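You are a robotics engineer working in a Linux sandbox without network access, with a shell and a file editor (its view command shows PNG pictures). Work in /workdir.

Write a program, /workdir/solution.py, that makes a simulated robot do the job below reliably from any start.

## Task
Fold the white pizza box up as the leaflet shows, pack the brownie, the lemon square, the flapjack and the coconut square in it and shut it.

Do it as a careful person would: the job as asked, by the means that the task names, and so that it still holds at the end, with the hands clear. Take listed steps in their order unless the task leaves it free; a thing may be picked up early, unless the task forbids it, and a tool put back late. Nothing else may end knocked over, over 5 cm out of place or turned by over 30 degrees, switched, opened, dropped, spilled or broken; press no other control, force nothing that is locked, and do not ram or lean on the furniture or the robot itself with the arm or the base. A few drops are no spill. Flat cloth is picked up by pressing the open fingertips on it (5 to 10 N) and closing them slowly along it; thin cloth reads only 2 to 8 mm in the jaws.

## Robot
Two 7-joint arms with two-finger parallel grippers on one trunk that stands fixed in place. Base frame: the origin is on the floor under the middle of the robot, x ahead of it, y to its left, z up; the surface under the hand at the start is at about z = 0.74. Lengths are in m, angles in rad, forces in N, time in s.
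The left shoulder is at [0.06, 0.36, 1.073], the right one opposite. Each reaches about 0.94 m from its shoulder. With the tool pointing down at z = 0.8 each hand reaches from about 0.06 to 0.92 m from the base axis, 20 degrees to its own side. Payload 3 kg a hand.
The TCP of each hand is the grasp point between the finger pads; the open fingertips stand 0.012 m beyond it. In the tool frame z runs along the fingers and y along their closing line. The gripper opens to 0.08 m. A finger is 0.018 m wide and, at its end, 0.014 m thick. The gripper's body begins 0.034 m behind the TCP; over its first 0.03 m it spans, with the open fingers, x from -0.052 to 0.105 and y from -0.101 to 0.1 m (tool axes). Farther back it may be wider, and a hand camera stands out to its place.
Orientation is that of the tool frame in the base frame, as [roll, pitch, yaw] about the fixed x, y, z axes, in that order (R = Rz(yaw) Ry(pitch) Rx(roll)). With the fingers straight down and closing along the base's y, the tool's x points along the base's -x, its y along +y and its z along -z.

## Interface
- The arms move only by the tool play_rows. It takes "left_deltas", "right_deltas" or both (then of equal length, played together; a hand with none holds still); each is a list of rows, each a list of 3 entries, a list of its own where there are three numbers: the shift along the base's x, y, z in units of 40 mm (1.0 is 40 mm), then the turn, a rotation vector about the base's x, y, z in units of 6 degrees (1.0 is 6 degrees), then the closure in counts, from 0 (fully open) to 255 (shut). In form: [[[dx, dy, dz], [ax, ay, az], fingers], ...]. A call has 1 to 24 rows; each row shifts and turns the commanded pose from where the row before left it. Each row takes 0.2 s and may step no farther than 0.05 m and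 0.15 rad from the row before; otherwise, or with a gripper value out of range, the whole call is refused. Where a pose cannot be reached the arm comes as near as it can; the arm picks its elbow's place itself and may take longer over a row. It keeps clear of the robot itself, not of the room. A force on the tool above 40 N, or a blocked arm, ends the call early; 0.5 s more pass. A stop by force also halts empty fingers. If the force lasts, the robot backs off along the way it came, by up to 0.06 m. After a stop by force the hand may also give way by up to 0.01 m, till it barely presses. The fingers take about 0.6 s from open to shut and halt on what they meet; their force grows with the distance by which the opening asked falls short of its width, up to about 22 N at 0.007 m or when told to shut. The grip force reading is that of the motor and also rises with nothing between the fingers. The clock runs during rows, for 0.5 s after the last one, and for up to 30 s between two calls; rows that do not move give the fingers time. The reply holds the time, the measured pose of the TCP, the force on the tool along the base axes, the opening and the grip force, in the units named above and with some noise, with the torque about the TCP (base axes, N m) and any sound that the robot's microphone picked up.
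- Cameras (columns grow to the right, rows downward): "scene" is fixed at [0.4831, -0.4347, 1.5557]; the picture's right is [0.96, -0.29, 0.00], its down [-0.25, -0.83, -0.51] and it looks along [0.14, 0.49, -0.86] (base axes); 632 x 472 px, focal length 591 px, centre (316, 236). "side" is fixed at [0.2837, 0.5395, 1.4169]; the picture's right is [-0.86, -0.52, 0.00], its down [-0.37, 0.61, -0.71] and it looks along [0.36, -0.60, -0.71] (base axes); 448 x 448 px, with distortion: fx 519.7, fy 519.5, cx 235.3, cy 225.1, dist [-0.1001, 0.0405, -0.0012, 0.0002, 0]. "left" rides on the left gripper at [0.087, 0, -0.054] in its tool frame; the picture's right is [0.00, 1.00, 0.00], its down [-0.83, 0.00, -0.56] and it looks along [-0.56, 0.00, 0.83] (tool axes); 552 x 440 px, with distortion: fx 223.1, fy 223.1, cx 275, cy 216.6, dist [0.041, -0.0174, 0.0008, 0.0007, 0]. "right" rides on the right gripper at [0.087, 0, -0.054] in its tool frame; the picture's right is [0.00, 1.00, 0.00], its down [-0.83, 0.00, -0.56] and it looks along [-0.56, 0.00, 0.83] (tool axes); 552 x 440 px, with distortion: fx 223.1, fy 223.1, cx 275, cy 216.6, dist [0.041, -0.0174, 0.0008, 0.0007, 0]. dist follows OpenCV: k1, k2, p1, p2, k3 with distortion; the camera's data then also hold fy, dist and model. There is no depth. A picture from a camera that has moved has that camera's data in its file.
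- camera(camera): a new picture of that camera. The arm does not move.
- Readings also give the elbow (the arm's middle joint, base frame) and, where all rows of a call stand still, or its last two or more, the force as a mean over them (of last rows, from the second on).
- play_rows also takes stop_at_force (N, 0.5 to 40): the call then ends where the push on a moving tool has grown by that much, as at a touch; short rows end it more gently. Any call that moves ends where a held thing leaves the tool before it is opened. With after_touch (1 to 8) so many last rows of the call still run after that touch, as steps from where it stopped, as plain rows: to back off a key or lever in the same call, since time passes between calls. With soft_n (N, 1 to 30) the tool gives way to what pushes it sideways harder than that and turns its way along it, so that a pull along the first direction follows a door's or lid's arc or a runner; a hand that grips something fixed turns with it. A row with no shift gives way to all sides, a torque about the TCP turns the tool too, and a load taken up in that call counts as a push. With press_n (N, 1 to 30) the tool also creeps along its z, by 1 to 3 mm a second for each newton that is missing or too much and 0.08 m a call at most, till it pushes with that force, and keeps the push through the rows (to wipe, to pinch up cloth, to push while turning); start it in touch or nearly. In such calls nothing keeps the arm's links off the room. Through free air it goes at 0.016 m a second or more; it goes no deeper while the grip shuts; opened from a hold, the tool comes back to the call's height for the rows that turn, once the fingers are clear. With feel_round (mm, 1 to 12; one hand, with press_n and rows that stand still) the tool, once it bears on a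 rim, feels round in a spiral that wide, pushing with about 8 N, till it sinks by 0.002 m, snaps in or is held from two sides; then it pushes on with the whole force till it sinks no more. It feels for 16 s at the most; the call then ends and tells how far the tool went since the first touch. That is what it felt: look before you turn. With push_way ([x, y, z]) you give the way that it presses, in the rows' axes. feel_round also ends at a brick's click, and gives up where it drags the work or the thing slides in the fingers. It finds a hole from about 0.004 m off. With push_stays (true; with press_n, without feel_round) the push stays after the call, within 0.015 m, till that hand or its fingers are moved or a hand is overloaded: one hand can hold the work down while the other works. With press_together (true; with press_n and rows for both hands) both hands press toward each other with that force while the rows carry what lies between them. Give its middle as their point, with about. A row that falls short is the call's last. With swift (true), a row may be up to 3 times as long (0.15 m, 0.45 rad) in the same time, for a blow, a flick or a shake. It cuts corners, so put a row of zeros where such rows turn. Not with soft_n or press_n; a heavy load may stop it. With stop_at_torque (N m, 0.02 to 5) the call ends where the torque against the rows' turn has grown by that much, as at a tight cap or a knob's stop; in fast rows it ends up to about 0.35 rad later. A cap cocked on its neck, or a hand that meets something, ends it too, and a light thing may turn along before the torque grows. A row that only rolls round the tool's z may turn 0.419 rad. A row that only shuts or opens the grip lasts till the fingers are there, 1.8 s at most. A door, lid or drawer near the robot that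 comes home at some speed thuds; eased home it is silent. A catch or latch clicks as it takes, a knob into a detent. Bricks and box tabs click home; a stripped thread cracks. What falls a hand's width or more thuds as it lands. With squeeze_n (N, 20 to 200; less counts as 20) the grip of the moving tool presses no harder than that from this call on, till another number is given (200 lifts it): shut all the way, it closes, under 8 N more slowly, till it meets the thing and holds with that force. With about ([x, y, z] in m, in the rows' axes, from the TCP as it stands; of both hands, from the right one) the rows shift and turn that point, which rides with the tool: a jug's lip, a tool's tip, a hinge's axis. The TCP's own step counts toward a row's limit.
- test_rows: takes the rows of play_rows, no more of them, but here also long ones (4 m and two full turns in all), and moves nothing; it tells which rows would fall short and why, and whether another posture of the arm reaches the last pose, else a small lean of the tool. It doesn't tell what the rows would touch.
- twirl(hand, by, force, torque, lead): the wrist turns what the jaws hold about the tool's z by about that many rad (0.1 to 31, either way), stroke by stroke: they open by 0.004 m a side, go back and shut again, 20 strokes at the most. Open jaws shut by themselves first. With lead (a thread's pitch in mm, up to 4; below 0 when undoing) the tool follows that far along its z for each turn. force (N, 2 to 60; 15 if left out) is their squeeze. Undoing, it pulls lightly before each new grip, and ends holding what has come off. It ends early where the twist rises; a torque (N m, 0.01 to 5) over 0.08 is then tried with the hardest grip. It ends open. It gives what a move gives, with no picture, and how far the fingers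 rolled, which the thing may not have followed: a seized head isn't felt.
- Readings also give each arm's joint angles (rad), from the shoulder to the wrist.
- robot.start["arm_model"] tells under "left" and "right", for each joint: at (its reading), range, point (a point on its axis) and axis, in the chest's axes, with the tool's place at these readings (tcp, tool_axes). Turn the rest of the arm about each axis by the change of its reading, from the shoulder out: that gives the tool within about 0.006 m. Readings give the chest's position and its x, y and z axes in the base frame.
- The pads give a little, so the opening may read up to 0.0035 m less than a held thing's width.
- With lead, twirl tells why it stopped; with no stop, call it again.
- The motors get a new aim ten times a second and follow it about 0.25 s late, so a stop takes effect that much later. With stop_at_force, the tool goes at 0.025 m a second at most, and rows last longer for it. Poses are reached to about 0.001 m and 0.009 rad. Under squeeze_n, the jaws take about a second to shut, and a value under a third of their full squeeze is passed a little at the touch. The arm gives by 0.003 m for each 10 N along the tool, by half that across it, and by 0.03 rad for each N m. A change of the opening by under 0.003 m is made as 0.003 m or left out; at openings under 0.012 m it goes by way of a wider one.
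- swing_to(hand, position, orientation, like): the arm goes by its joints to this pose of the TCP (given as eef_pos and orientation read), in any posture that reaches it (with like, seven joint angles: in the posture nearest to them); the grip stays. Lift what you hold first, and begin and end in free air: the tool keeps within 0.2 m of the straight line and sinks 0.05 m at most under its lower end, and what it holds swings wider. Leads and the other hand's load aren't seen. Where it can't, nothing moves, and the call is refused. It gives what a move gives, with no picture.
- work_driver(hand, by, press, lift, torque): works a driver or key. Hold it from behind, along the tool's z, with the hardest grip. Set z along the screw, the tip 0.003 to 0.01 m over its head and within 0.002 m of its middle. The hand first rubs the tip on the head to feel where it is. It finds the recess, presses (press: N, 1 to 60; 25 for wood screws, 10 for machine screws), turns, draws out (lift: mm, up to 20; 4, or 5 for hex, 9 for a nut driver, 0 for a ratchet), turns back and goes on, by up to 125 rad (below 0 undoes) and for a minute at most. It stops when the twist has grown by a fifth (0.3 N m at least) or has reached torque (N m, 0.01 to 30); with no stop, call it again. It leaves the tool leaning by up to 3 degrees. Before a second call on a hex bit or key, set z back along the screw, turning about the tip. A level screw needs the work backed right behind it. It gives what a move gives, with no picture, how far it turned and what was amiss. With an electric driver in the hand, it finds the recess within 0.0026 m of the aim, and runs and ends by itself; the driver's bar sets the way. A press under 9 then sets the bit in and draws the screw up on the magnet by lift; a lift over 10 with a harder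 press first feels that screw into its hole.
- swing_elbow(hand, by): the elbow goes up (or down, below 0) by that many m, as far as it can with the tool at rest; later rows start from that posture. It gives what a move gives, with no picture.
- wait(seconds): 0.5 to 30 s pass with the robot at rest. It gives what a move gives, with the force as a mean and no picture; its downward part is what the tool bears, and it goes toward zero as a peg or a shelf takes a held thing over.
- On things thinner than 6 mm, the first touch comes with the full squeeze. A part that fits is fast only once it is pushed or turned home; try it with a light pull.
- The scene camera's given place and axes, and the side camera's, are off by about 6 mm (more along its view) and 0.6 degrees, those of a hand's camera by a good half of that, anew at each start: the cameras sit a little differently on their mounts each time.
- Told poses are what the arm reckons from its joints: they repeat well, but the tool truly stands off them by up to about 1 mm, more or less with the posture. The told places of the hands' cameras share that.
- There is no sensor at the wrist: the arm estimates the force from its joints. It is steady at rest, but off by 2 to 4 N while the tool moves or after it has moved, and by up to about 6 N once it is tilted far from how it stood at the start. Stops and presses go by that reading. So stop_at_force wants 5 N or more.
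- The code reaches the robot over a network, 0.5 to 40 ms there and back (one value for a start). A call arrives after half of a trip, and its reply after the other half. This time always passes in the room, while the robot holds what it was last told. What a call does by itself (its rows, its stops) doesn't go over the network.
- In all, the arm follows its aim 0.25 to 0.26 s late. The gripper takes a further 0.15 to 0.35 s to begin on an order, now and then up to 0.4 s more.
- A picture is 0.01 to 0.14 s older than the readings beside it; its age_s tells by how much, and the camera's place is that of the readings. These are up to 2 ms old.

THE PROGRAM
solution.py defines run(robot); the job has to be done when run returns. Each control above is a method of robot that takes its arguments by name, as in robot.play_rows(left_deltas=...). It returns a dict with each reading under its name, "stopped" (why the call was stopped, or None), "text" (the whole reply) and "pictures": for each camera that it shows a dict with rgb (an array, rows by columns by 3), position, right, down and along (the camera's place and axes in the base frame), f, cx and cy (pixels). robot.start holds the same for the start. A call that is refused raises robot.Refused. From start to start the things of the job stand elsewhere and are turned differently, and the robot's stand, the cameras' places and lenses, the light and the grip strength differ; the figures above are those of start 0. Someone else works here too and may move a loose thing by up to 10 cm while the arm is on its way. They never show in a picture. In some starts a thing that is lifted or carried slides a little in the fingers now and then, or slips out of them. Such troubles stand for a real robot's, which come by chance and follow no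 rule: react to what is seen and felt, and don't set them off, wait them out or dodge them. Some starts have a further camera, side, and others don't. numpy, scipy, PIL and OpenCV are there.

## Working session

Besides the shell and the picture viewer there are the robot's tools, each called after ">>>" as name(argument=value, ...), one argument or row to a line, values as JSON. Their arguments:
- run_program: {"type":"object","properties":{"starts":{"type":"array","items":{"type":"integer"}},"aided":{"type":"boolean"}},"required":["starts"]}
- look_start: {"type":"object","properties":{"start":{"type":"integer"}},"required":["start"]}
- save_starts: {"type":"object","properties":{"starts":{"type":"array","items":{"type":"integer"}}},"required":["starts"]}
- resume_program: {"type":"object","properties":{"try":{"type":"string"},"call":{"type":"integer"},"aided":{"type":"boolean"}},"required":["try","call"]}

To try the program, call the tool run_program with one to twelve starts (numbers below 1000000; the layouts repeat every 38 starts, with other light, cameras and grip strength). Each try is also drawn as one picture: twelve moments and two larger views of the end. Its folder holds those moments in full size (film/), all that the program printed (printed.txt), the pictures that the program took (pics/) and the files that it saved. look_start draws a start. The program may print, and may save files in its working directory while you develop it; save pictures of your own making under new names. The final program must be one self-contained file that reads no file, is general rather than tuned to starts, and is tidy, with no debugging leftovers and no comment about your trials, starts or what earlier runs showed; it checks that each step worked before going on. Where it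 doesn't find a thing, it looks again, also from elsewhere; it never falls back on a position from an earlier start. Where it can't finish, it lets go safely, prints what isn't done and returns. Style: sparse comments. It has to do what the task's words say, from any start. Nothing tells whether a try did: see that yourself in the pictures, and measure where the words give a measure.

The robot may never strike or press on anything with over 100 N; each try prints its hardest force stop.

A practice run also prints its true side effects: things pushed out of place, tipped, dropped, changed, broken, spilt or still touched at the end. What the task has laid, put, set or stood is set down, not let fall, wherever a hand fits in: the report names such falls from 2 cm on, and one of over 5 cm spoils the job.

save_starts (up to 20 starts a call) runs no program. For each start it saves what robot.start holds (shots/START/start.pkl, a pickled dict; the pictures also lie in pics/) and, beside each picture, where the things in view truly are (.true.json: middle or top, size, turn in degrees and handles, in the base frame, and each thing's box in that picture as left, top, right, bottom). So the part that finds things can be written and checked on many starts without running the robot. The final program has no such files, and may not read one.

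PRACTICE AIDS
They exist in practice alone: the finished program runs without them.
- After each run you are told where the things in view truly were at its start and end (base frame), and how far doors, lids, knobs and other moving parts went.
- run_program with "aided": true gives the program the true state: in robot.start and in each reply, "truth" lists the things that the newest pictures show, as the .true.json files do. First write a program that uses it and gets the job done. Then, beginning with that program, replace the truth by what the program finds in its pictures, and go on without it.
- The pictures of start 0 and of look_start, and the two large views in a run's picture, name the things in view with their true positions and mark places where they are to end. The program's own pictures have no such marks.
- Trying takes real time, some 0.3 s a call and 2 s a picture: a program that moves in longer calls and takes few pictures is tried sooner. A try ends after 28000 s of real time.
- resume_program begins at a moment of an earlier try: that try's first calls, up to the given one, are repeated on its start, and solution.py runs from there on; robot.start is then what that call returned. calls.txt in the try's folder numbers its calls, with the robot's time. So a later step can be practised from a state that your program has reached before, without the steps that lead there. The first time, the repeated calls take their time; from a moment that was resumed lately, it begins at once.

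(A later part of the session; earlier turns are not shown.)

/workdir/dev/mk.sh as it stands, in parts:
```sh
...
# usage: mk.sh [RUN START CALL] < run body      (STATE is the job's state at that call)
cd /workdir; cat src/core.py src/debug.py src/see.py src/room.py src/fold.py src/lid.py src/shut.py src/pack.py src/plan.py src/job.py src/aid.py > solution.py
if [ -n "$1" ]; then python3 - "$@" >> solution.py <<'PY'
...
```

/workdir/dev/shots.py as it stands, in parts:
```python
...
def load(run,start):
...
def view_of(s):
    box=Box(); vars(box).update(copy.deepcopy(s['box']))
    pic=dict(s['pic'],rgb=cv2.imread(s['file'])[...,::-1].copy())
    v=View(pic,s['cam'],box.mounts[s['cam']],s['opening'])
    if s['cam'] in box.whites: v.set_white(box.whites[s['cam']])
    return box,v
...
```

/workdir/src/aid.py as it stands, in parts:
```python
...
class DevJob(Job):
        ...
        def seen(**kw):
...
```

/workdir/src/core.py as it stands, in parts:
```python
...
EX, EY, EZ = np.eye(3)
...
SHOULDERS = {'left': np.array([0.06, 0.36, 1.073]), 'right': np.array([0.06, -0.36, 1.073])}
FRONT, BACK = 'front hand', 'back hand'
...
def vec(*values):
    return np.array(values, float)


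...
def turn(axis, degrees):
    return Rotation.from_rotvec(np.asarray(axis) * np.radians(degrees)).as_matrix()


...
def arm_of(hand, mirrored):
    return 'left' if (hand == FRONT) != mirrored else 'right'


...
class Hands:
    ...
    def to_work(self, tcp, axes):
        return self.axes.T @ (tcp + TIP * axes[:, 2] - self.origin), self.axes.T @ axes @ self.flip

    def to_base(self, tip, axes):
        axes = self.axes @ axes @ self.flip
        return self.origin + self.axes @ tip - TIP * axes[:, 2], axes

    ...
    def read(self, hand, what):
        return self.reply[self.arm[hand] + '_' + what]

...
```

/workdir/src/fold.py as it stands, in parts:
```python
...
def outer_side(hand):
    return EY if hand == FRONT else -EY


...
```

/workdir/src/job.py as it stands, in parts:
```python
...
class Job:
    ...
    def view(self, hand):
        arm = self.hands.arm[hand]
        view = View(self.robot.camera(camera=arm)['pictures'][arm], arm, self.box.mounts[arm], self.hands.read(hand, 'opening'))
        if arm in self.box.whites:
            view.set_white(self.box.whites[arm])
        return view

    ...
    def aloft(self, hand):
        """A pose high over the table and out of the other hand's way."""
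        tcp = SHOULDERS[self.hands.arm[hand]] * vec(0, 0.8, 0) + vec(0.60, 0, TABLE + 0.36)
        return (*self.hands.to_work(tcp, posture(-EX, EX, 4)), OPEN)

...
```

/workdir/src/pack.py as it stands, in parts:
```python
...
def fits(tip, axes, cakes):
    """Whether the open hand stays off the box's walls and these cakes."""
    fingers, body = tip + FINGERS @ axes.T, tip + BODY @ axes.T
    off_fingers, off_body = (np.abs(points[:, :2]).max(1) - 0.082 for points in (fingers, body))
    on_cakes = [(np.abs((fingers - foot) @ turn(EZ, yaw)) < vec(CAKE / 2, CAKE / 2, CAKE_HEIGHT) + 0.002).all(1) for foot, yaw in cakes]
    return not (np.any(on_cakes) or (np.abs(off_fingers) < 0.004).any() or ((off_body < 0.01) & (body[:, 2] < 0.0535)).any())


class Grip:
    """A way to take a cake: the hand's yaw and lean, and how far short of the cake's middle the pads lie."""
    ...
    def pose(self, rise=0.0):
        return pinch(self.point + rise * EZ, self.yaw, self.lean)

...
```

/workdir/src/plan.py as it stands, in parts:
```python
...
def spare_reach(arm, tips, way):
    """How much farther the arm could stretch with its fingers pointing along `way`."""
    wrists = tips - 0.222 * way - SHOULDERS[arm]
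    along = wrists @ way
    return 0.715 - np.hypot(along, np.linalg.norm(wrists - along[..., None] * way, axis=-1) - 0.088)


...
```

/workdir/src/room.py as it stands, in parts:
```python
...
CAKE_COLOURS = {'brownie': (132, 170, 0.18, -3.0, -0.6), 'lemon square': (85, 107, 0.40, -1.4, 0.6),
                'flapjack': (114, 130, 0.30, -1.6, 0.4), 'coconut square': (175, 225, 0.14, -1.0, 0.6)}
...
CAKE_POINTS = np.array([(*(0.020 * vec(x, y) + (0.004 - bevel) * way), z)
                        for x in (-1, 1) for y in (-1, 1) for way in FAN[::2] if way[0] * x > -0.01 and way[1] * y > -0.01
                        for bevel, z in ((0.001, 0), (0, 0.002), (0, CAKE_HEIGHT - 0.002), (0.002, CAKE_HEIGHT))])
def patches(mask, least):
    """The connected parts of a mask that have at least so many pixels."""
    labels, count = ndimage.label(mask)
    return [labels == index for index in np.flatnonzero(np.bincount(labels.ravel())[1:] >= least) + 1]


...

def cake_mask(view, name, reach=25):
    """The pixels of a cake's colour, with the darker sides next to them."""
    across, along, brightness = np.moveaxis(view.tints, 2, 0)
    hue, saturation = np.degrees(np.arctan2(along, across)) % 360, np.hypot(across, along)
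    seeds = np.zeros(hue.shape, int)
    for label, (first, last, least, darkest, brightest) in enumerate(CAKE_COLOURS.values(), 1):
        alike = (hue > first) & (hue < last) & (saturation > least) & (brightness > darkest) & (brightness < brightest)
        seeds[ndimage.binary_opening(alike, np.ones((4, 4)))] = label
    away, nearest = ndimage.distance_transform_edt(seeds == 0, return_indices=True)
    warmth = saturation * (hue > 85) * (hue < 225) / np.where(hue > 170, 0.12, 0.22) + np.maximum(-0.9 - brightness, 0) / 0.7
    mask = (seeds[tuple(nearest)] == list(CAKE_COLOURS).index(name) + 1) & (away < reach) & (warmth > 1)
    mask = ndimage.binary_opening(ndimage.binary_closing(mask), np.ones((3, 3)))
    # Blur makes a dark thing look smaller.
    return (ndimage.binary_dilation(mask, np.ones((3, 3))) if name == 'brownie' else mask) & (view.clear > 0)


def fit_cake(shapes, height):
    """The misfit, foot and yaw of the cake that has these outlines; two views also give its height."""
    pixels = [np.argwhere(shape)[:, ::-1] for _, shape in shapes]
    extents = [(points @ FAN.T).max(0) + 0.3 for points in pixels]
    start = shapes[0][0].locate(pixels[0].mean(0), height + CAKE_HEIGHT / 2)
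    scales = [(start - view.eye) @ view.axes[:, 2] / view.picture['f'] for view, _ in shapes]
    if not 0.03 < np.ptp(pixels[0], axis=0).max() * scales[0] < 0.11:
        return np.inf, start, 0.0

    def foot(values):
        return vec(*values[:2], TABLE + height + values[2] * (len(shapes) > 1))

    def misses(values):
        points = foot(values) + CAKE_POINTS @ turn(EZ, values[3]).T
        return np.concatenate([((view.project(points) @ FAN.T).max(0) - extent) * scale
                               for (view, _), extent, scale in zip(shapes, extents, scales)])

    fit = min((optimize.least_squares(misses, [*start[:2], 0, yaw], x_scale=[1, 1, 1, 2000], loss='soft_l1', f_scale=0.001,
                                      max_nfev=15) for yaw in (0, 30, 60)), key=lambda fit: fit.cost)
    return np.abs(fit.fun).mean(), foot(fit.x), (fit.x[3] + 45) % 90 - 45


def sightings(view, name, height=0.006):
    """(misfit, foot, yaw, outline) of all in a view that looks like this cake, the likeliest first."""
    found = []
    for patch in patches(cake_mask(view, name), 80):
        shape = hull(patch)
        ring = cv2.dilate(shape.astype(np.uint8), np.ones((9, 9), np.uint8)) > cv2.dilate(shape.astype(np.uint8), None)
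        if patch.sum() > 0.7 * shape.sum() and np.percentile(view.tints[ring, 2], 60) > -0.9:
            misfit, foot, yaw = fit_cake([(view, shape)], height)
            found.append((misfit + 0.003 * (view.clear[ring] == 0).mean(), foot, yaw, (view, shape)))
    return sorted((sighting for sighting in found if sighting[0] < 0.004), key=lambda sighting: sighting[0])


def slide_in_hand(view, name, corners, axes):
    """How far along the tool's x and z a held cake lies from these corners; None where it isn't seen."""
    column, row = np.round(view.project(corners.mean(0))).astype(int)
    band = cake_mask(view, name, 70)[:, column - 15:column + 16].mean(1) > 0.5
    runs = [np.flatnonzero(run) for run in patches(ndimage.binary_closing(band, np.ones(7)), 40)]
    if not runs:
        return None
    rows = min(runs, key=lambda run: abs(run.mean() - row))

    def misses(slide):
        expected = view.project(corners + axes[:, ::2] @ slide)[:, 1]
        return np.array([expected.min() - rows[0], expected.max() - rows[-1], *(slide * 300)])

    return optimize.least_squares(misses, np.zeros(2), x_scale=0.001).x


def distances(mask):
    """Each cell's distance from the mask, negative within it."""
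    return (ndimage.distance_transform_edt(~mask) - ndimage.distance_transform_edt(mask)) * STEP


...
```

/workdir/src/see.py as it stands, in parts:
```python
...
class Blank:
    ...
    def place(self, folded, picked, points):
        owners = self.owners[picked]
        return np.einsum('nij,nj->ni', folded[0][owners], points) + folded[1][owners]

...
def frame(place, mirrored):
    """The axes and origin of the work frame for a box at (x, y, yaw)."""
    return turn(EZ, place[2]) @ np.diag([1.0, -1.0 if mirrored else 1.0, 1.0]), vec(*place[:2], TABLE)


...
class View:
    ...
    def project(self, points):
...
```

View /workdir/pics/v.png

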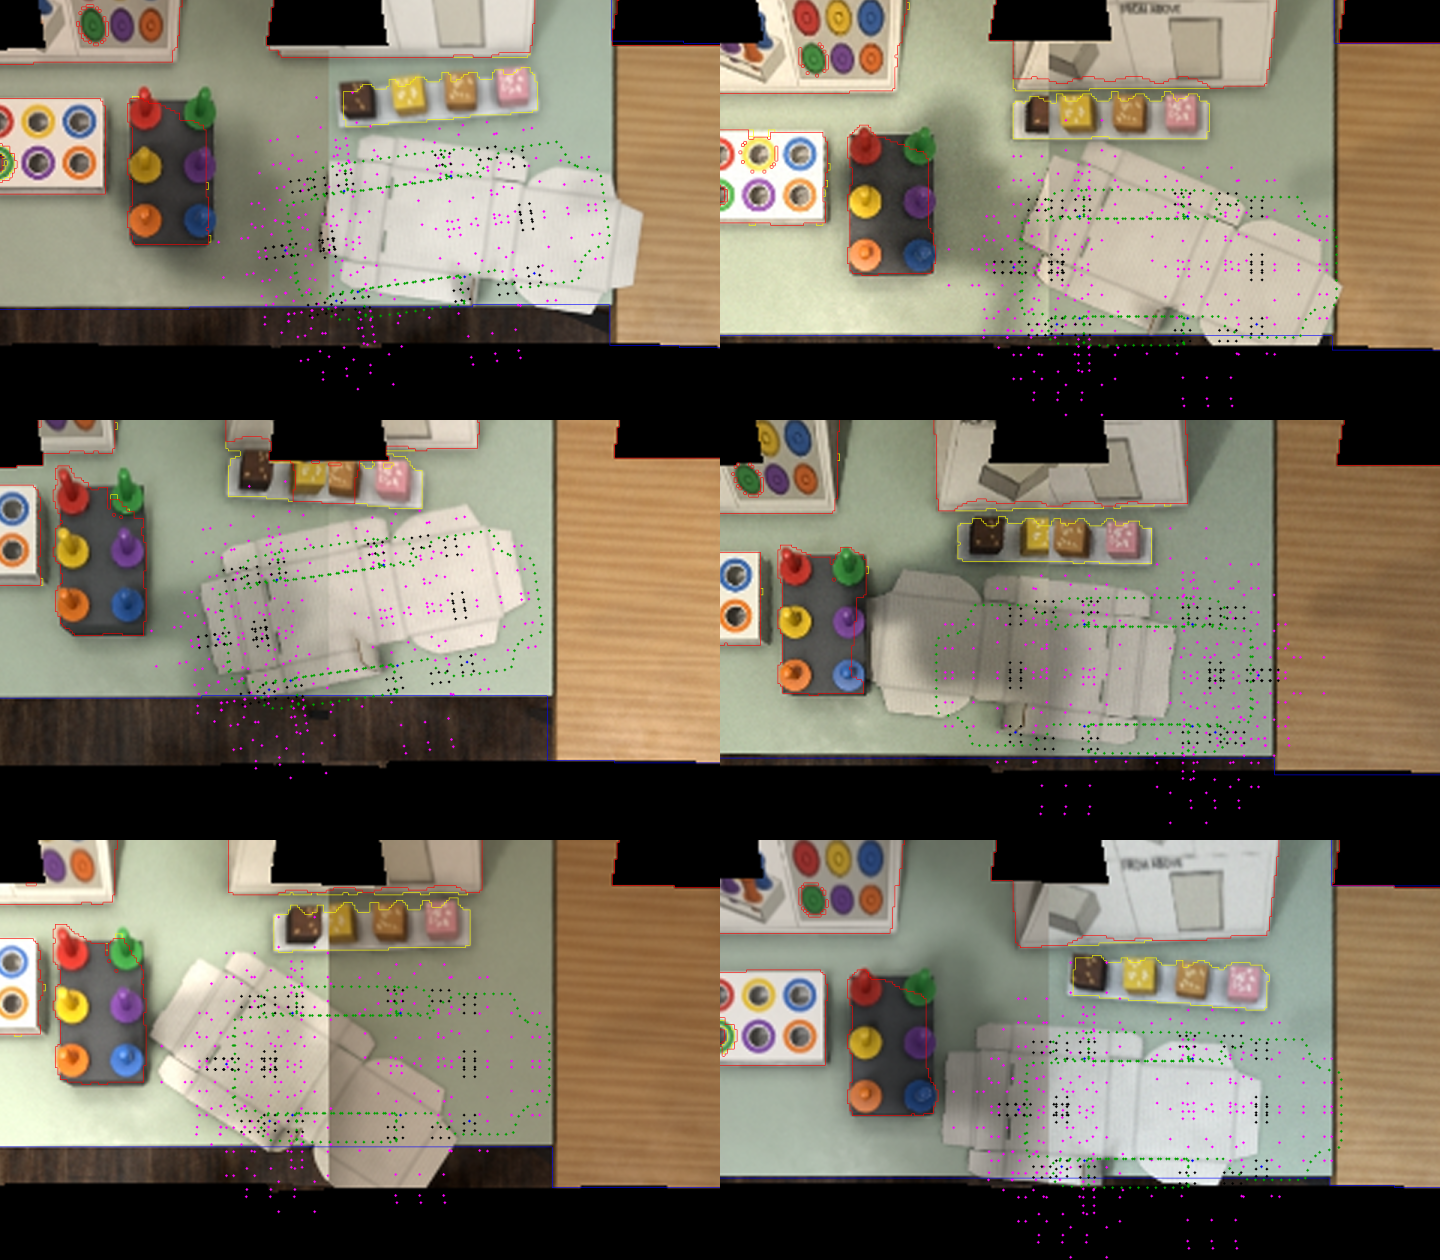

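```bash
cd /workdir; sed -i 's/vec(0.60, 0, TABLE + 0.36)/vec(0.60, 0, TABLE + 0.41)/' src/job.py; grep -E '^# .*(room|CAKE|grip|TROUBLE|EXC|slide|pair)' runs/071_start2/log.txt | sed -E 's/ +/ /g; s/box\[.*//; s/\[ /[/g; s/([0-9]\.[0-9])[0-9]{2,}/\1/g' | cut -c1-150 | tail -32; cat > /tmp/t.py <<'EOF'
exec(open('/workdir/dev/shots.py').read())
ims=[]
for run,st in ((71,21),(71,4),(71,2)):
    S,ST=load(run,st)
    for s in S:
        if s['who'][1:3]==['sight','move_cake']:
            box,v=view_of(s)
            near=[(n,box.to_work(vec(*s['truth'][n]['centre']))) for n in CAKE_COLOURS if n in s['truth']]
            tip=box.to_work(s['tool'][s['cam']][0])
            name,p=min(near,key=lambda e:np.linalg.norm((e[1]-tip)[:2]))
            m=cake_mask(v,name); f=sightings(v,name,0.003)
            print(st,s['n'],name,p*1e3,[(round(x[0]*1e3,1),(box.to_work(x[1])-p)[:2]*1e3) for x in f])
            im=v.picture['rgb'][...,::-1].copy()
            cv2.drawContours(im,cv2.findContours(m.astype(np.uint8),cv2.RETR_LIST,cv2.CHAIN_APPROX_NONE)[0],-1,(255,0,0),1)
            ims.append(cv2.rotate(im,cv2.ROTATE_180)[80:400,96:456])
while len(ims)%4: ims.append(ims[0]*0)
cv2.imwrite('/workdir/pics/v.png',np.vstack([np.hstack(ims[i:i+4]) for i in range(0,len(ims),4)]))
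EOF
python3 /tmp/t.py
```

```text
# 25 room [685.4 16.2 11.4] [656. -14. 8.] [-24. 12.] 2 
# 31 room [655.6 -12.5 8.1] [656. -14. 8.] [8. 12.] 2 
# 114 room [658.7 -11.7 8.5] [644. 34. 4.] [0.6 20. ] 2 
# 120 room [644.3 33.6 3.9] [644. 34. 4.] [20. 20.] 2 
# 153 room [645.5 36.3 4.3] [620. 26. 0.] [0. 19.8] 2 
# 160 room [619.3 26.4 0.5] [620. 26. 0.] [21. 19.8] 2 
# 213 room [619.1 27.8 0.2] [648. 10. 8.] [-4. 18.6] 2 
# 219 room [648.6 10.2 7.8] [648. 10. 8.] [18.6 18.6] 2 
# 229 CAKE brown at [261.1 83. 19. ] tilt 0 err [2.6 -0.2 -2. ] 0 misfit 0.6
# 238 pair 0.3 9.2 
# 238 CAKE brown at [261.1 83. 19. ] tilt 0 err [-0.8 -0.5 -0.2] -2 misfit 1.5
# 245 grip brownie front hand -15 22 
# 249 slide [11.3 -3.6] 
# 249 CAKE brown at [261. 82.1 29. ] tilt 2 hand [256.6 83.2 27.6]
# 251 slide [-5.2 5.8] 
# 251 CAKE brown at [16.6 -51. 76. ] tilt 24 hand [15.9 -47.3 77. ]
# 255 TROUBLE the brownie is not where it was 
# 289 TROUBLE a cake is out of reach 
# 319 TROUBLE a cake is out of reach 
# 349 TROUBLE a cake is out of reach 
# 379 TROUBLE a cake is out of reach 
# EXC [('1678', 'run'), ('1600', 'fold'), ('1561', 'pack'), ('1401', 'tries')] <run_path>.Trouble: the lemon square is not in its place in the box
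21 240 brownie [ 16.2 -50.2  14. ] [(np.float64(1.7), array([0.2, 1.1]))]
21 262 lemon square [-41.8 -21.1  14. ] []
21 289 flapjack [-15.2  38.8  14. ] [(np.float64(0.7), array([-1.,  2.]))]
21 307 coconut square [40.8 20.7 14. ] [(np.float64(0.8), array([1.7, 1.1]))]
4 239 brownie [ 16.5 -49.   14. ] [(np.float64(3.6), array([0.5, 1.6]))]
4 271 lemon square [-50.6 -22.2  14. ] []
2 255 brownie [ 17.1 -48.   14. ] []
```

View /workdir/pics/v.png

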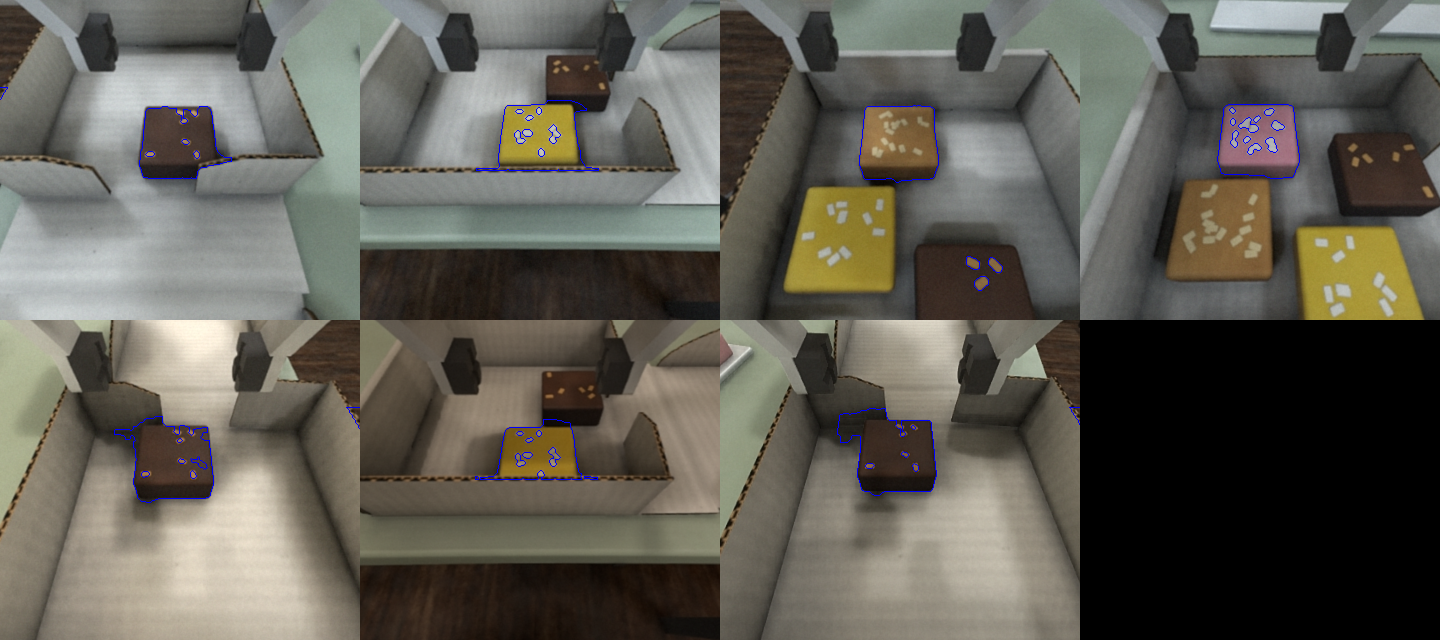

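```bash
cd /workdir; F='s/ +/ /g; s/box\[.*//; s/\[ /[/g; s/([0-9]\.[0-9])[0-9]{2,}/\1/g'; grep -E '^# .*(CAKE|grip|TROUBLE|EXC|slide|pair)' runs/071_start4/log.txt | sed -E "$F" | cut -c1-150 | sed -n 8,22p; echo; grep -E '^# .*(grip|TROUBLE|EXC)' runs/069_start2/log.txt | sed -E "$F"| cut -c1-150 | head; cat > /tmp/t.py <<'EOF'
exec(open('/workdir/dev/shots.py').read())
import json
S,ST=load(71,2)
box=view_of(S[-1])[0]; T=S[-1]['truth']
print(box.place)
p=box.to_work(vec(*T['lemon square']['centre'])); print(T['lemon square']['centre'],T['lemon square']['yaw'])
foot=p-0.011*EZ; yaw=(T['lemon square']['yaw']-box.place[2]+45)%90-45
axes=frame(box.place,False)[0]
for hand in (FRONT,BACK):
  roll=-outer_side(hand)[1]
  ways = [(0, lean, short) for lean, short in ((22, 0.006), (25, 0.008))]+[(180 * roll, -lean, short) for lean, short in ((20, 0.004), (26, 0.006), (32, 0.008), (38, 0.010), (44, 0.012))]
  for w in ways:
    g=Grip(hand,foot,yaw,*w)
    print(hand,w,fits(*g.pose(),[]),[round(1e3*spare_reach(arm_of(hand,False),box.to_base(t),axes@a[:,2])) for t,a in (g.pose(),g.pose(0.07))])
X=[]
for st in range(38):
    T={}
    for f in glob.glob(f'/workdir/shots/{st}/pics/*.true.json'):
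        j=json.load(open(f)); j=j if isinstance(j,list) else j.get('things',j)
        for t in j: T[t['name']]=t
    d=[(round(1e3*min(np.linalg.norm(vec(*T[n]['centre'][:2])-s[:2]) for s in SHOULDERS.values()))) for n in CAKE_COLOURS if n in T]
    X.append((max(d),st,d))
print(sorted(X)[::-1][:14])
EOF
python3 /tmp/t.py
```

```text
# 235 CAKE brown at [16.5 -49. 74. ] tilt 14 hand [16.2 -48.8 71.4]
# 239 CAKE brown at [16.5 -49. 14. ] tilt 0 err [0.5 1.6 0. ] 3 misfit 3.6
# 247 CAKE lemon at [246.4 -16.2 19. ] tilt 0 err [6.7 1. -2. ] -1 misfit 0.6
# 255 pair 0.5 8.3 
# 255 CAKE lemon at [246.4 -16.2 19. ] tilt 0 err [5.2 1.4 -1.1] 0 misfit 1.0
# 261 grip lemon square back hand 4 18 
# 265 slide [7.7 -4.2] 
# 265 CAKE lemon at [246.4 -15.2 30. ] tilt 0 hand [249.5 -15.2 25.1]
# 267 slide [-6.7 2.9] 
# 267 CAKE lemon at [-42.6 -23.2 78. ] tilt 18 hand [-41.6 -23.1 73.7]
# 271 TROUBLE the lemon square is not where it was 
# 283 TROUBLE the lemon square is not where it was 
# 292 TROUBLE a cake is out of reach 
# 304 TROUBLE the lemon square is not where it was 
# EXC [('1678', 'run'), ('1600', 'fold'), ('1561', 'pack'), ('1401', 'tries')] <run_path>.Trouble: the lemon square is not in its place in the box

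# EXC [('1629', 'run'), ('1529', 'pack'), ('1511', 'move_cake'), ('1497', 'hover')] TypeError: slice indices must be integers or None or have an __ind
[0.6 0.  8. ]
[0.89, 0.046, 0.759] -92.0
front hand (0, 22, 0.006) True [-22, -12]
front hand (0, 25, 0.008) True [-14, -3]
front hand (np.float64(-180.0), -20, 0.004) True [-29, -19]
front hand (np.float64(-180.0), -26, 0.006) True [-14, -2]
front hand (np.float64(-180.0), -32, 0.008) True [-2, 12]
front hand (np.float64(-180.0), -38, 0.01) True [8, 23]
front hand (np.float64(-180.0), -44, 0.012) True [15, 32]
back hand (0, 22, 0.006) True [-63, -53]
back hand (0, 25, 0.008) True [-55, -45]
back hand (np.float64(180.0), -20, 0.004) True [-69, -60]
back hand (np.float64(180.0), -26, 0.006) True [-55, -44]
back hand (np.float64(180.0), -32, 0.008) True [-43, -31]
back hand (np.float64(180.0), -38, 0.01) True [-33, -20]
back hand (np.float64(180.0), -44, 0.012) True [-26, -10]
[(887, 2, [868, 887, 886, 854]), (866, 10, [813, 836, 866, 839]), (861, 19, [834, 861, 830, 808]), (860, 20, [806, 830, 860, 843]), (860, 8, [834, 860, 826, 799]), (857, 22, [816, 840, 857, 826]), (853, 17, [853, 822, 800, 784]), (849, 4, [839, 849, 822, 804]), (845, 12, [845, 840, 810, 787]), (844, 31, [809, 836, 844, 817]), (841, 1, [837, 841, 813, 793]), (833, 6, [833, 832, 811, 799]), (826, 5, [784, 822, 826, 810]), (814, 25, [787, 814, 796, 785])]
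```

```bash
cd /workdir; cat > /tmp/t.py <<'EOF'
exec(open('/workdir/dev/shots.py').read())
ims=[]
for run,st in ((71,21),(71,4),(71,2)):
    S,ST=load(run,st)
    for s in S:
        if s['who'][1]=='move_cake':
            box,v=view_of(s)
            near=[(n,box.to_work(vec(*s['truth'][n]['centre']))) for n in CAKE_COLOURS if n in s['truth']]
            tip=box.to_work(s['tool'][s['cam']][0])
            name,p=min(near,key=lambda e:np.linalg.norm((e[1]-tip)[:2]))
            m=cake_mask(v,name,70)
            im=v.picture['rgb'][...,::-1].copy()
            cv2.drawContours(im,cv2.findContours(m.astype(np.uint8),cv2.RETR_LIST,cv2.CHAIN_APPROX_NONE)[0],-1,(255,0,0),1)
            ims.append(cv2.rotate(im,cv2.ROTATE_180)[20:340,96:456])
while len(ims)%4: ims.append(ims[0]*0)
cv2.imwrite('/workdir/pics/v.png',np.vstack([np.hstack(ims[i:i+4]) for i in range(0,len(ims),4)]))
EOF
python3 /tmp/t.py
```

```text
(no output)
```

View /workdir/pics/v.png

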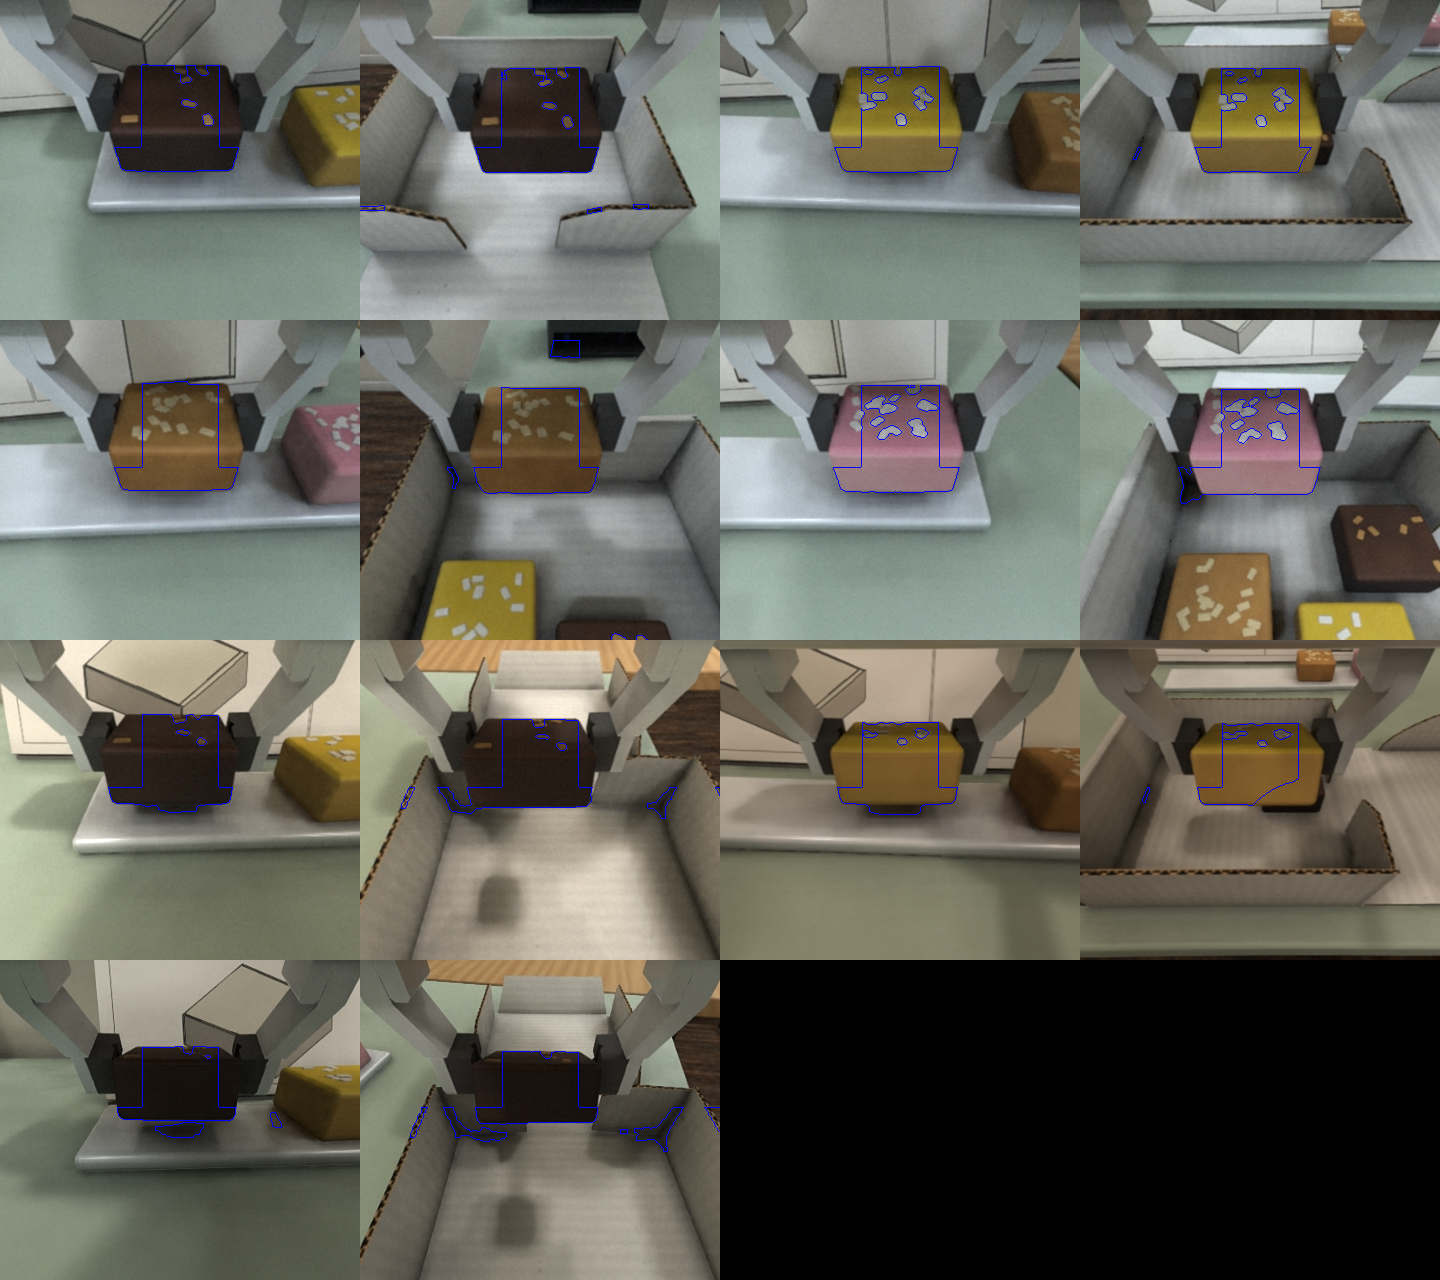

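```bash
cd /workdir; cat > /tmp/t.py <<'EOF'
exec(open('/workdir/dev/shots.py').read())
ims=[]
for run,st in ((71,4),(71,2),(71,21),(70,45)):
    S,ST=load(run,st); k=0
    for s in S:
        if s['who'][1:3]==['sight','hover'] and k<(6 if st!=21 else 2):
            k+=1
            box,v=view_of(s)
            near=[(n,box.to_work(vec(*s['truth'][n]['centre']))) for n in CAKE_COLOURS if n in s['truth']]
            tip=box.to_work(s['tool'][s['cam']][0])
            name,p=min(near,key=lambda e:np.linalg.norm((e[1]-tip)[:2]))
            m=cake_mask(v,name)
            im=v.picture['rgb'][...,::-1].copy()
            cv2.drawContours(im,cv2.findContours(m.astype(np.uint8),cv2.RETR_LIST,cv2.CHAIN_APPROX_NONE)[0],-1,(255,0,0),1)
            c=v.project(box.to_base(p)).astype(int); c=np.clip(c,60,[490,380])
            ims.append(cv2.resize(cv2.rotate(im[c[1]-60:c[1]+60,c[0]-60:c[0]+60],cv2.ROTATE_180),None,fx=2,fy=2))
while len(ims)%6: ims.append(ims[0]*0)
cv2.imwrite('/workdir/pics/v.png',np.vstack([np.hstack(ims[i:i+6]) for i in range(0,len(ims),6)]))
EOF
python3 /tmp/t.py
```

```text
(no output)
```

View /workdir/pics/v.png

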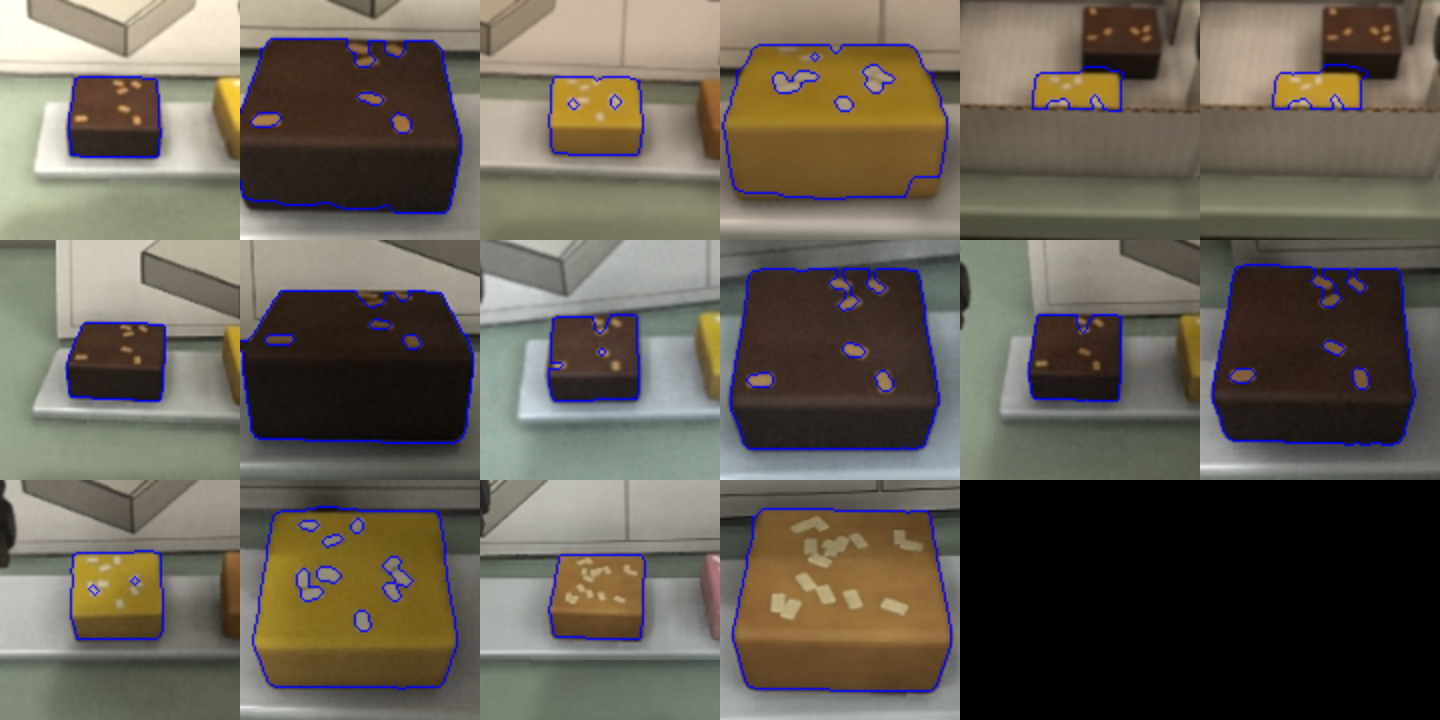

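```bash
cd /workdir; python3 - <<'EOF'
s=open('src/room.py').read()
a=s.index("def cake_mask(view"); b=s.index("def fit_cake(")
s=s[:a]+'''def cake_colours(view):
    """Which cake's top each pixel looks like, counted from 1, and how much like any cake it is."""
    across, along, brightness = np.moveaxis(view.tints, 2, 0)
    hue, saturation = np.degrees(np.arctan2(along, across)) % 360, np.hypot(across, along)
    tops = np.zeros(hue.shape, int)
    for label, (first, last, least, darkest, brightest) in enumerate(CAKE_COLOURS.values(), 1):
        alike = (hue > first) & (hue < last) & (saturation > least) & (brightness > darkest) & (brightness < brightest)
        tops[ndimage.binary_opening(alike, np.ones((4, 4)))] = label
    return tops, saturation * (hue > 85) * (hue < 225) / np.where(hue > 170, 0.12, 0.22)


def cake_masks(view, name):
    """The pixels of a cake's colour: with the darker sides next to them, and without."""
    tops, warmth = cake_colours(view)
    away, nearest = ndimage.distance_transform_edt(tops == 0, return_indices=True)
    mine = tops[tuple(nearest)] == list(CAKE_COLOURS).index(name) + 1
    darkness = np.maximum(-0.9 - view.tints[..., 2], 0) / 0.7
    for mask in ((away < 40) & (warmth + darkness > 1), (away < 12) & (warmth > 1.2)):
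        mask = ndimage.binary_opening(ndimage.binary_fill_holes(ndimage.binary_closing(mask & mine)), np.ones((5, 5)))
        # Blur makes a dark thing look smaller.
        yield (ndimage.binary_dilation(mask, np.ones((3, 3))) if name == 'brownie' else mask) & (view.clear > 0)


'''+s[b:]
s=s.replace("    for patch in patches(cake_mask(view, name), 80):\n","    for patch in (patch for mask in cake_masks(view, name) for patch in patches(mask, 80)):\n")
s=s.replace("np.percentile(view.tints[ring, 2], 60) > -0.9","np.percentile(view.tints[ring, 2], 60) > -1.2")
a=s.index("def slide_in_hand("); b=s.index("def distances(")
s=s[:a]+'''def slide_in_hand(view, name, corners, axes):
    """How far along the tool's x and z a held cake lies from these corners; None where it isn't seen."""
    tops, warmth = cake_colours(view)
    likeness = np.clip(2 * warmth - 1.6, -1, 1)[::2, ::2]

    def silhouette(slide):
        outline = cv2.convexHull(np.round(view.project(corners + axes[:, ::2] @ slide) * 4).astype(np.int32))
        return cv2.fillConvexPoly(np.zeros(likeness.shape, np.uint8), outline, 1, shift=3) > 0

    slide = np.zeros(2)
    for step in (0.004, 0.001):
        slide = max((slide + step * vec(x, z) for x in range(-6, 7) for z in range(-4, 5)),
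                    key=lambda slide: likeness[silhouette(slide)].sum() - 2e4 * np.abs(slide).sum())
    shape = silhouette(slide)
    own = tops[::2, ::2][shape] == list(CAKE_COLOURS).index(name) + 1
    return slide if likeness[shape].mean() > 0.3 and own.mean() > 0.03 else None


'''+s[b:]
open('src/room.py','w').write(s)
EOF
cat > /tmp/t.py <<'EOF'
exec(open('/workdir/dev/shots.py').read())
def nearest(s,box):
    near=[(n,box.to_work(vec(*s['truth'][n]['centre']))) for n in CAKE_COLOURS if n in s['truth']]
    tip=box.to_work(s['tool'][s['cam']][0])
    return min(near,key=lambda e:np.linalg.norm((e[1]-tip)[:2]))
for run,st in ((71,4),(71,2),(71,21),(70,45)):
    S,ST=load(run,st); prev=None
    for i,s in enumerate(S):
        if s['who'][1]=='sight':
            box,v=view_of(s); name,p=nearest(s,box); c=box.to_base(p)
            t=time.time(); f=sightings(v,name,0.006 if p[2]>0.016 else 0.003); t=time.time()-t
            out=[(round(x[0]*1e3,1),(x[1]-c)[:2]*1e3) for x in f[:2]]
            if f and prev and prev[0]==name and s['who'][2]=='hover' and s['tool'][s['cam']][0][2]<0.81:
                b,foot,yaw=fit_cake([f[0][3],prev[1]],0.006); out.append(('pair',round(b*1e3,1),(foot+.011*EZ-c)*1e3))
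            prev=(name,f[0][3]) if f else None
            print(st,s['n'],s['who'][2],name[:5],'%.1fs'%t,str(out).replace('np.float64','').replace('array',''))
        elif s['who'][1]=='move_cake':
            box,v=view_of(s); name,p=nearest(s,box); tcp,axes=s['tool'][s['cam']]
            tr=s['truth'][name]; c=vec(*tr['centre'])
            # true corners: tilt from the first picture's tool lean
            if tcp[2]<0.79: rel=axes.T@turn(EZ,tr['yaw'])
            corners=c+(CAKE_POINTS-0.011*EZ)@(axes@rel).T
            t=time.time(); r=[slide_in_hand(v,name,corners-axes[:,::2]@vec(*d),axes) for d in ((0,0),(0.008,0.003),(-0.012,0))]
            print(st,s['n'],'   held',name[:5],'%.1fs'%((time.time()-t)/3),[None if x is None else x*1e3 for x in r])
EOF
python3 /tmp/t.py | sed 's/array//g; s/  */ /g'
```

```text
4 218 hover brown 0.1s [((0.5), ([4., 2.])), ((3.5), ([22.6, 2.5]))]
4 224 hover brown 0.1s [((1.1), ([1. , 2.1])), ((3.0), ([17. , 2.9])), ('pair', (0.5), ([-0.8, 1.9, 1. ]))]
4 233 held brown 0.0s [None, ([0., 7.]), None]
4 235 held brown 0.0s [([-4., 2.]), ([2., 6.]), ([-16., 2.])]
4 239 move_cake brown 0.1s [((1.5), ([0.3, 1.6]))]
4 247 hover lemon 0.1s [((0.4), ([6.9, 1.2])), ((0.6), ([6.7, 1. ]))]
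4 255 hover lemon 0.1s [((0.9), ([4.3, 1. ])), ((1.6), ([11.7, 1.5])), ('pair', (0.6), ([2.8, 1. , 0.4]))]
4 265 held lemon 0.0s [([0., 0.]), ([4., 5.]), ([-12., 0.])]
4 267 held lemon 0.0s [([-1., 0.]), ([4., 4.]), ([-13., 0.])]
4 271 move_cake lemon 0.1s [((2.4), ([9.4, 1. ])), ((2.7), ([ 7.4, -1. ]))]
4 283 hover lemon 0.2s []
4 304 hover lemon 0.2s []
2 229 hover brown 0.1s [((0.6), ([ 2.6, -0.2])), ((3.5), ([25.4, 0. ]))]
2 238 hover brown 0.1s [((1.3), ([ 1.3, -0.9])), ((3.3), ([22.7, -2.1])), ('pair', (0.3), ([-1.9, -0.4, 1.1]))]
2 249 held brown 0.0s [([-3., 0.]), ([0., 7.]), ([-15., 0.])]
2 251 held brown 0.1s [([-4., 0.]), ([0., 7.]), ([-16., 0.])]
2 255 move_cake brown 0.1s []
21 225 hover brown 0.1s [((0.3), ([3.5, 0.9])), ((3.9), ([17.6, 0.5]))]
21 228 hover brown 0.1s [((1.2), ([1.7, 0.6])), ((2.5), ([ 9.9, -0.1])), ('pair', (0.4), ([-0.2, 0.9, 1.3]))]
21 234 held brown 0.0s [([-3., 0.]), ([0., 6.]), ([-15., 0.])]
21 236 held brown 0.1s [([-5., 0.]), ([0., 5.]), ([-17., 0.])]
21 240 move_cake brown 0.1s [((1.2), ([-0.5, 1.4]))]
21 243 hover lemon 0.1s [((0.5), ([2.7, 2.4])), ((0.7), ([2.6, 2.3]))]
21 247 hover lemon 0.1s [((0.5), ([4.6, 1.1])), ((0.7), ([4.1, 1.1]))]
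21 250 hover lemon 0.1s [((1.1), ([5.2, 1.8])), ((1.4), ([2. , 1.6])), ('pair', (0.5), ([2.4, 1.4, 0.5]))]
21 256 held lemon 0.0s [([-2., 0.]), ([4., 4.]), ([-14., 0.])]
21 258 held lemon 0.0s [([-1., 0.]), ([5., 4.]), ([-13., 0.])]
21 262 move_cake lemon 0.1s [((1.1), ([ 3. , -0.1])), ((2.7), ([ 2.7, -2.7]))]
21 274 hover flapj 0.2s [((0.3), ([4.4, 1. ])), ((0.5), ([4. , 1.1]))]
21 277 hover flapj 0.1s [((0.8), ([2.9, 1.5])), ((0.9), ([2.8, 1.5])), ('pair', (0.5), ([ 1.9, 1.4, -0. ]))]
21 283 held flapj 0.0s [([-1., 0.]), ([5., 4.]), ([-13., 0.])]
21 285 held flapj 0.0s [([-4., 0.]), ([4., 3.]), ([-16., 0.])]
21 289 move_cake flapj 0.1s [((0.3), ([-0.9, 2.3])), ((0.6), ([-1., 2.]))]
21 292 hover cocon 0.1s [((0.3), ([3.4, 0.3])), ((0.4), ([3.8, 0.3]))]
21 295 hover cocon 0.1s [((0.9), ([2.8, 0.7])), ((1.1), ([2.7, 0.7])), ('pair', (0.4), ([1.2, 0.6, 0.3]))]
21 301 held cocon 0.0s [([-1., 0.]), ([5., 4.]), ([-13., 0.])]
21 303 held cocon 0.0s [([0., 0.]), ([6., 4.]), ([-12., 0.])]
21 307 move_cake cocon 0.1s [((0.6), ([1.9, 0.9])), ((0.8), ([1.7, 1.1]))]
45 17 hover brown 0.1s [((0.6), ([ 3., -0.])), ((3.2), ([16. , 0.5]))]
45 20 hover brown 0.1s [((1.5), ([2.8, 0.6])), ((1.9), ([9.6, 0.2])), ('pair', (0.5), ([-0.2, 0.2, 2.1]))]
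45 32 move_cake brown 0.1s [((0.7), ([-0.2, -0. ]))]
45 35 hover lemon 0.1s [((0.6), ([ 5.2, -0.2])), ((0.9), ([ 5.1, -0.1]))]
45 38 hover lemon 0.1s [((0.7), ([4.3, 0.2])), ((1.0), ([2.2, 0.2])), ('pair', (0.6), ([ 2.9, -0.1, 0.1]))]
45 50 move_cake lemon 0.1s [((1.2), ([ 3.1, -0.6])), ((1.9), ([ 2.8, -0.7]))]
45 55 hover flapj 0.1s [((0.4), ([ 4.2, -0.8])), ((0.4), ([ 4.2, -0.8]))]
45 59 hover flapj 0.1s [((0.8), ([ 2.3, -1.1])), ((0.9), ([ 2.2, -1. ])), ('pair', (0.4), ([ 1. , -0.9, 0.4]))]
45 72 move_cake flapj 0.1s [((0.3), ([-1.3, -0.4])), ((0.5), ([-1.3, -0.7]))]
45 75 hover cocon 0.1s [((0.6), ([ 4.8, -1.2])), ((0.8), ([ 4.7, -1.3]))]
45 78 hover cocon 0.1s [((1.0), ([ 2.5, -0.9])), ((1.2), ([ 2.4, -0.8])), ('pair', (0.3), ([ 0.7, -1. , 1.4]))]
45 90 move_cake cocon 0.1s [((0.4), ([ 1.1, -0.4])), ((0.5), ([ 1. , -0.5]))]
```

```bash
cd /workdir; cat > /tmp/t2.py <<'EOF'
exec(open('/workdir/dev/shots.py').read())
ims=[]
for run,st in ((71,21),(71,4),(71,2)):
    S,ST=load(run,st)
    for s in S:
        if s['who'][1]=='move_cake':
            box,v=view_of(s)
            tops,w=cake_colours(v)
            im=np.dstack([np.clip(w*80,0,255)]*3).astype(np.uint8)
            ims.append(cv2.resize(cv2.rotate(im,cv2.ROTATE_180)[40:240,156:396],None,fx=1.4,fy=1.4))
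            if len(ims) in (1,9,13): print(v.tints[260:285:6,275].round(2).tolist(), v.rgb[260:285:12,275])
while len(ims)%4: ims.append(ims[0]*0)
cv2.imwrite('/workdir/pics/v.png',np.vstack([np.hstack(ims[i:i+4]) for i in range(0,len(ims),4)]))
EOF
python3 /tmp/t2.py
```

```text
[[-0.1599999964237213, 0.05000000074505806, -1.5299999713897705], [-0.17000000178813934, 0.029999999329447746, -1.4700000286102295], [-0.1599999964237213, 0.05000000074505806, -1.4800000190734863], [-0.17000000178813934, 0.03999999910593033, -1.4600000381469727], [-0.1899999976158142, 0.05999999865889549, -1.2300000190734863]] [[35.1 30.1 27.8]
 [36.8 31.6 29.3]
 [49.9 41.6 38.3]]
[[-0.17000000178813934, 0.03999999910593033, -1.690000057220459], [-0.12999999523162842, 0.10999999940395355, -1.7300000190734863], [-0.12999999523162842, 0.10000000149011612, -1.7300000190734863], [-0.17000000178813934, 0.03999999910593033, -1.6699999570846558], [-0.1599999964237213, 0.07000000029802322, -1.6799999475479126]] [[36.  28.1 23.7]
 [34.3 27.9 21.9]
 [36.8 28.9 23.4]]
[[-0.05000000074505806, 0.07000000029802322, -1.659999966621399], [-0.17000000178813934, 0.17000000178813934, -2.130000114440918], [-0.15000000596046448, 0.15000000596046448, -2.069999933242798], [-0.1599999964237213, 0.10000000149011612, -2.069999933242798], [-0.20000000298023224, 0.09000000357627869, -2.049999952316284]] [[29.7 27.2 22.8]
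 [20.5 16.4 12.1]
 [21.4 16.2 12.9]]
```

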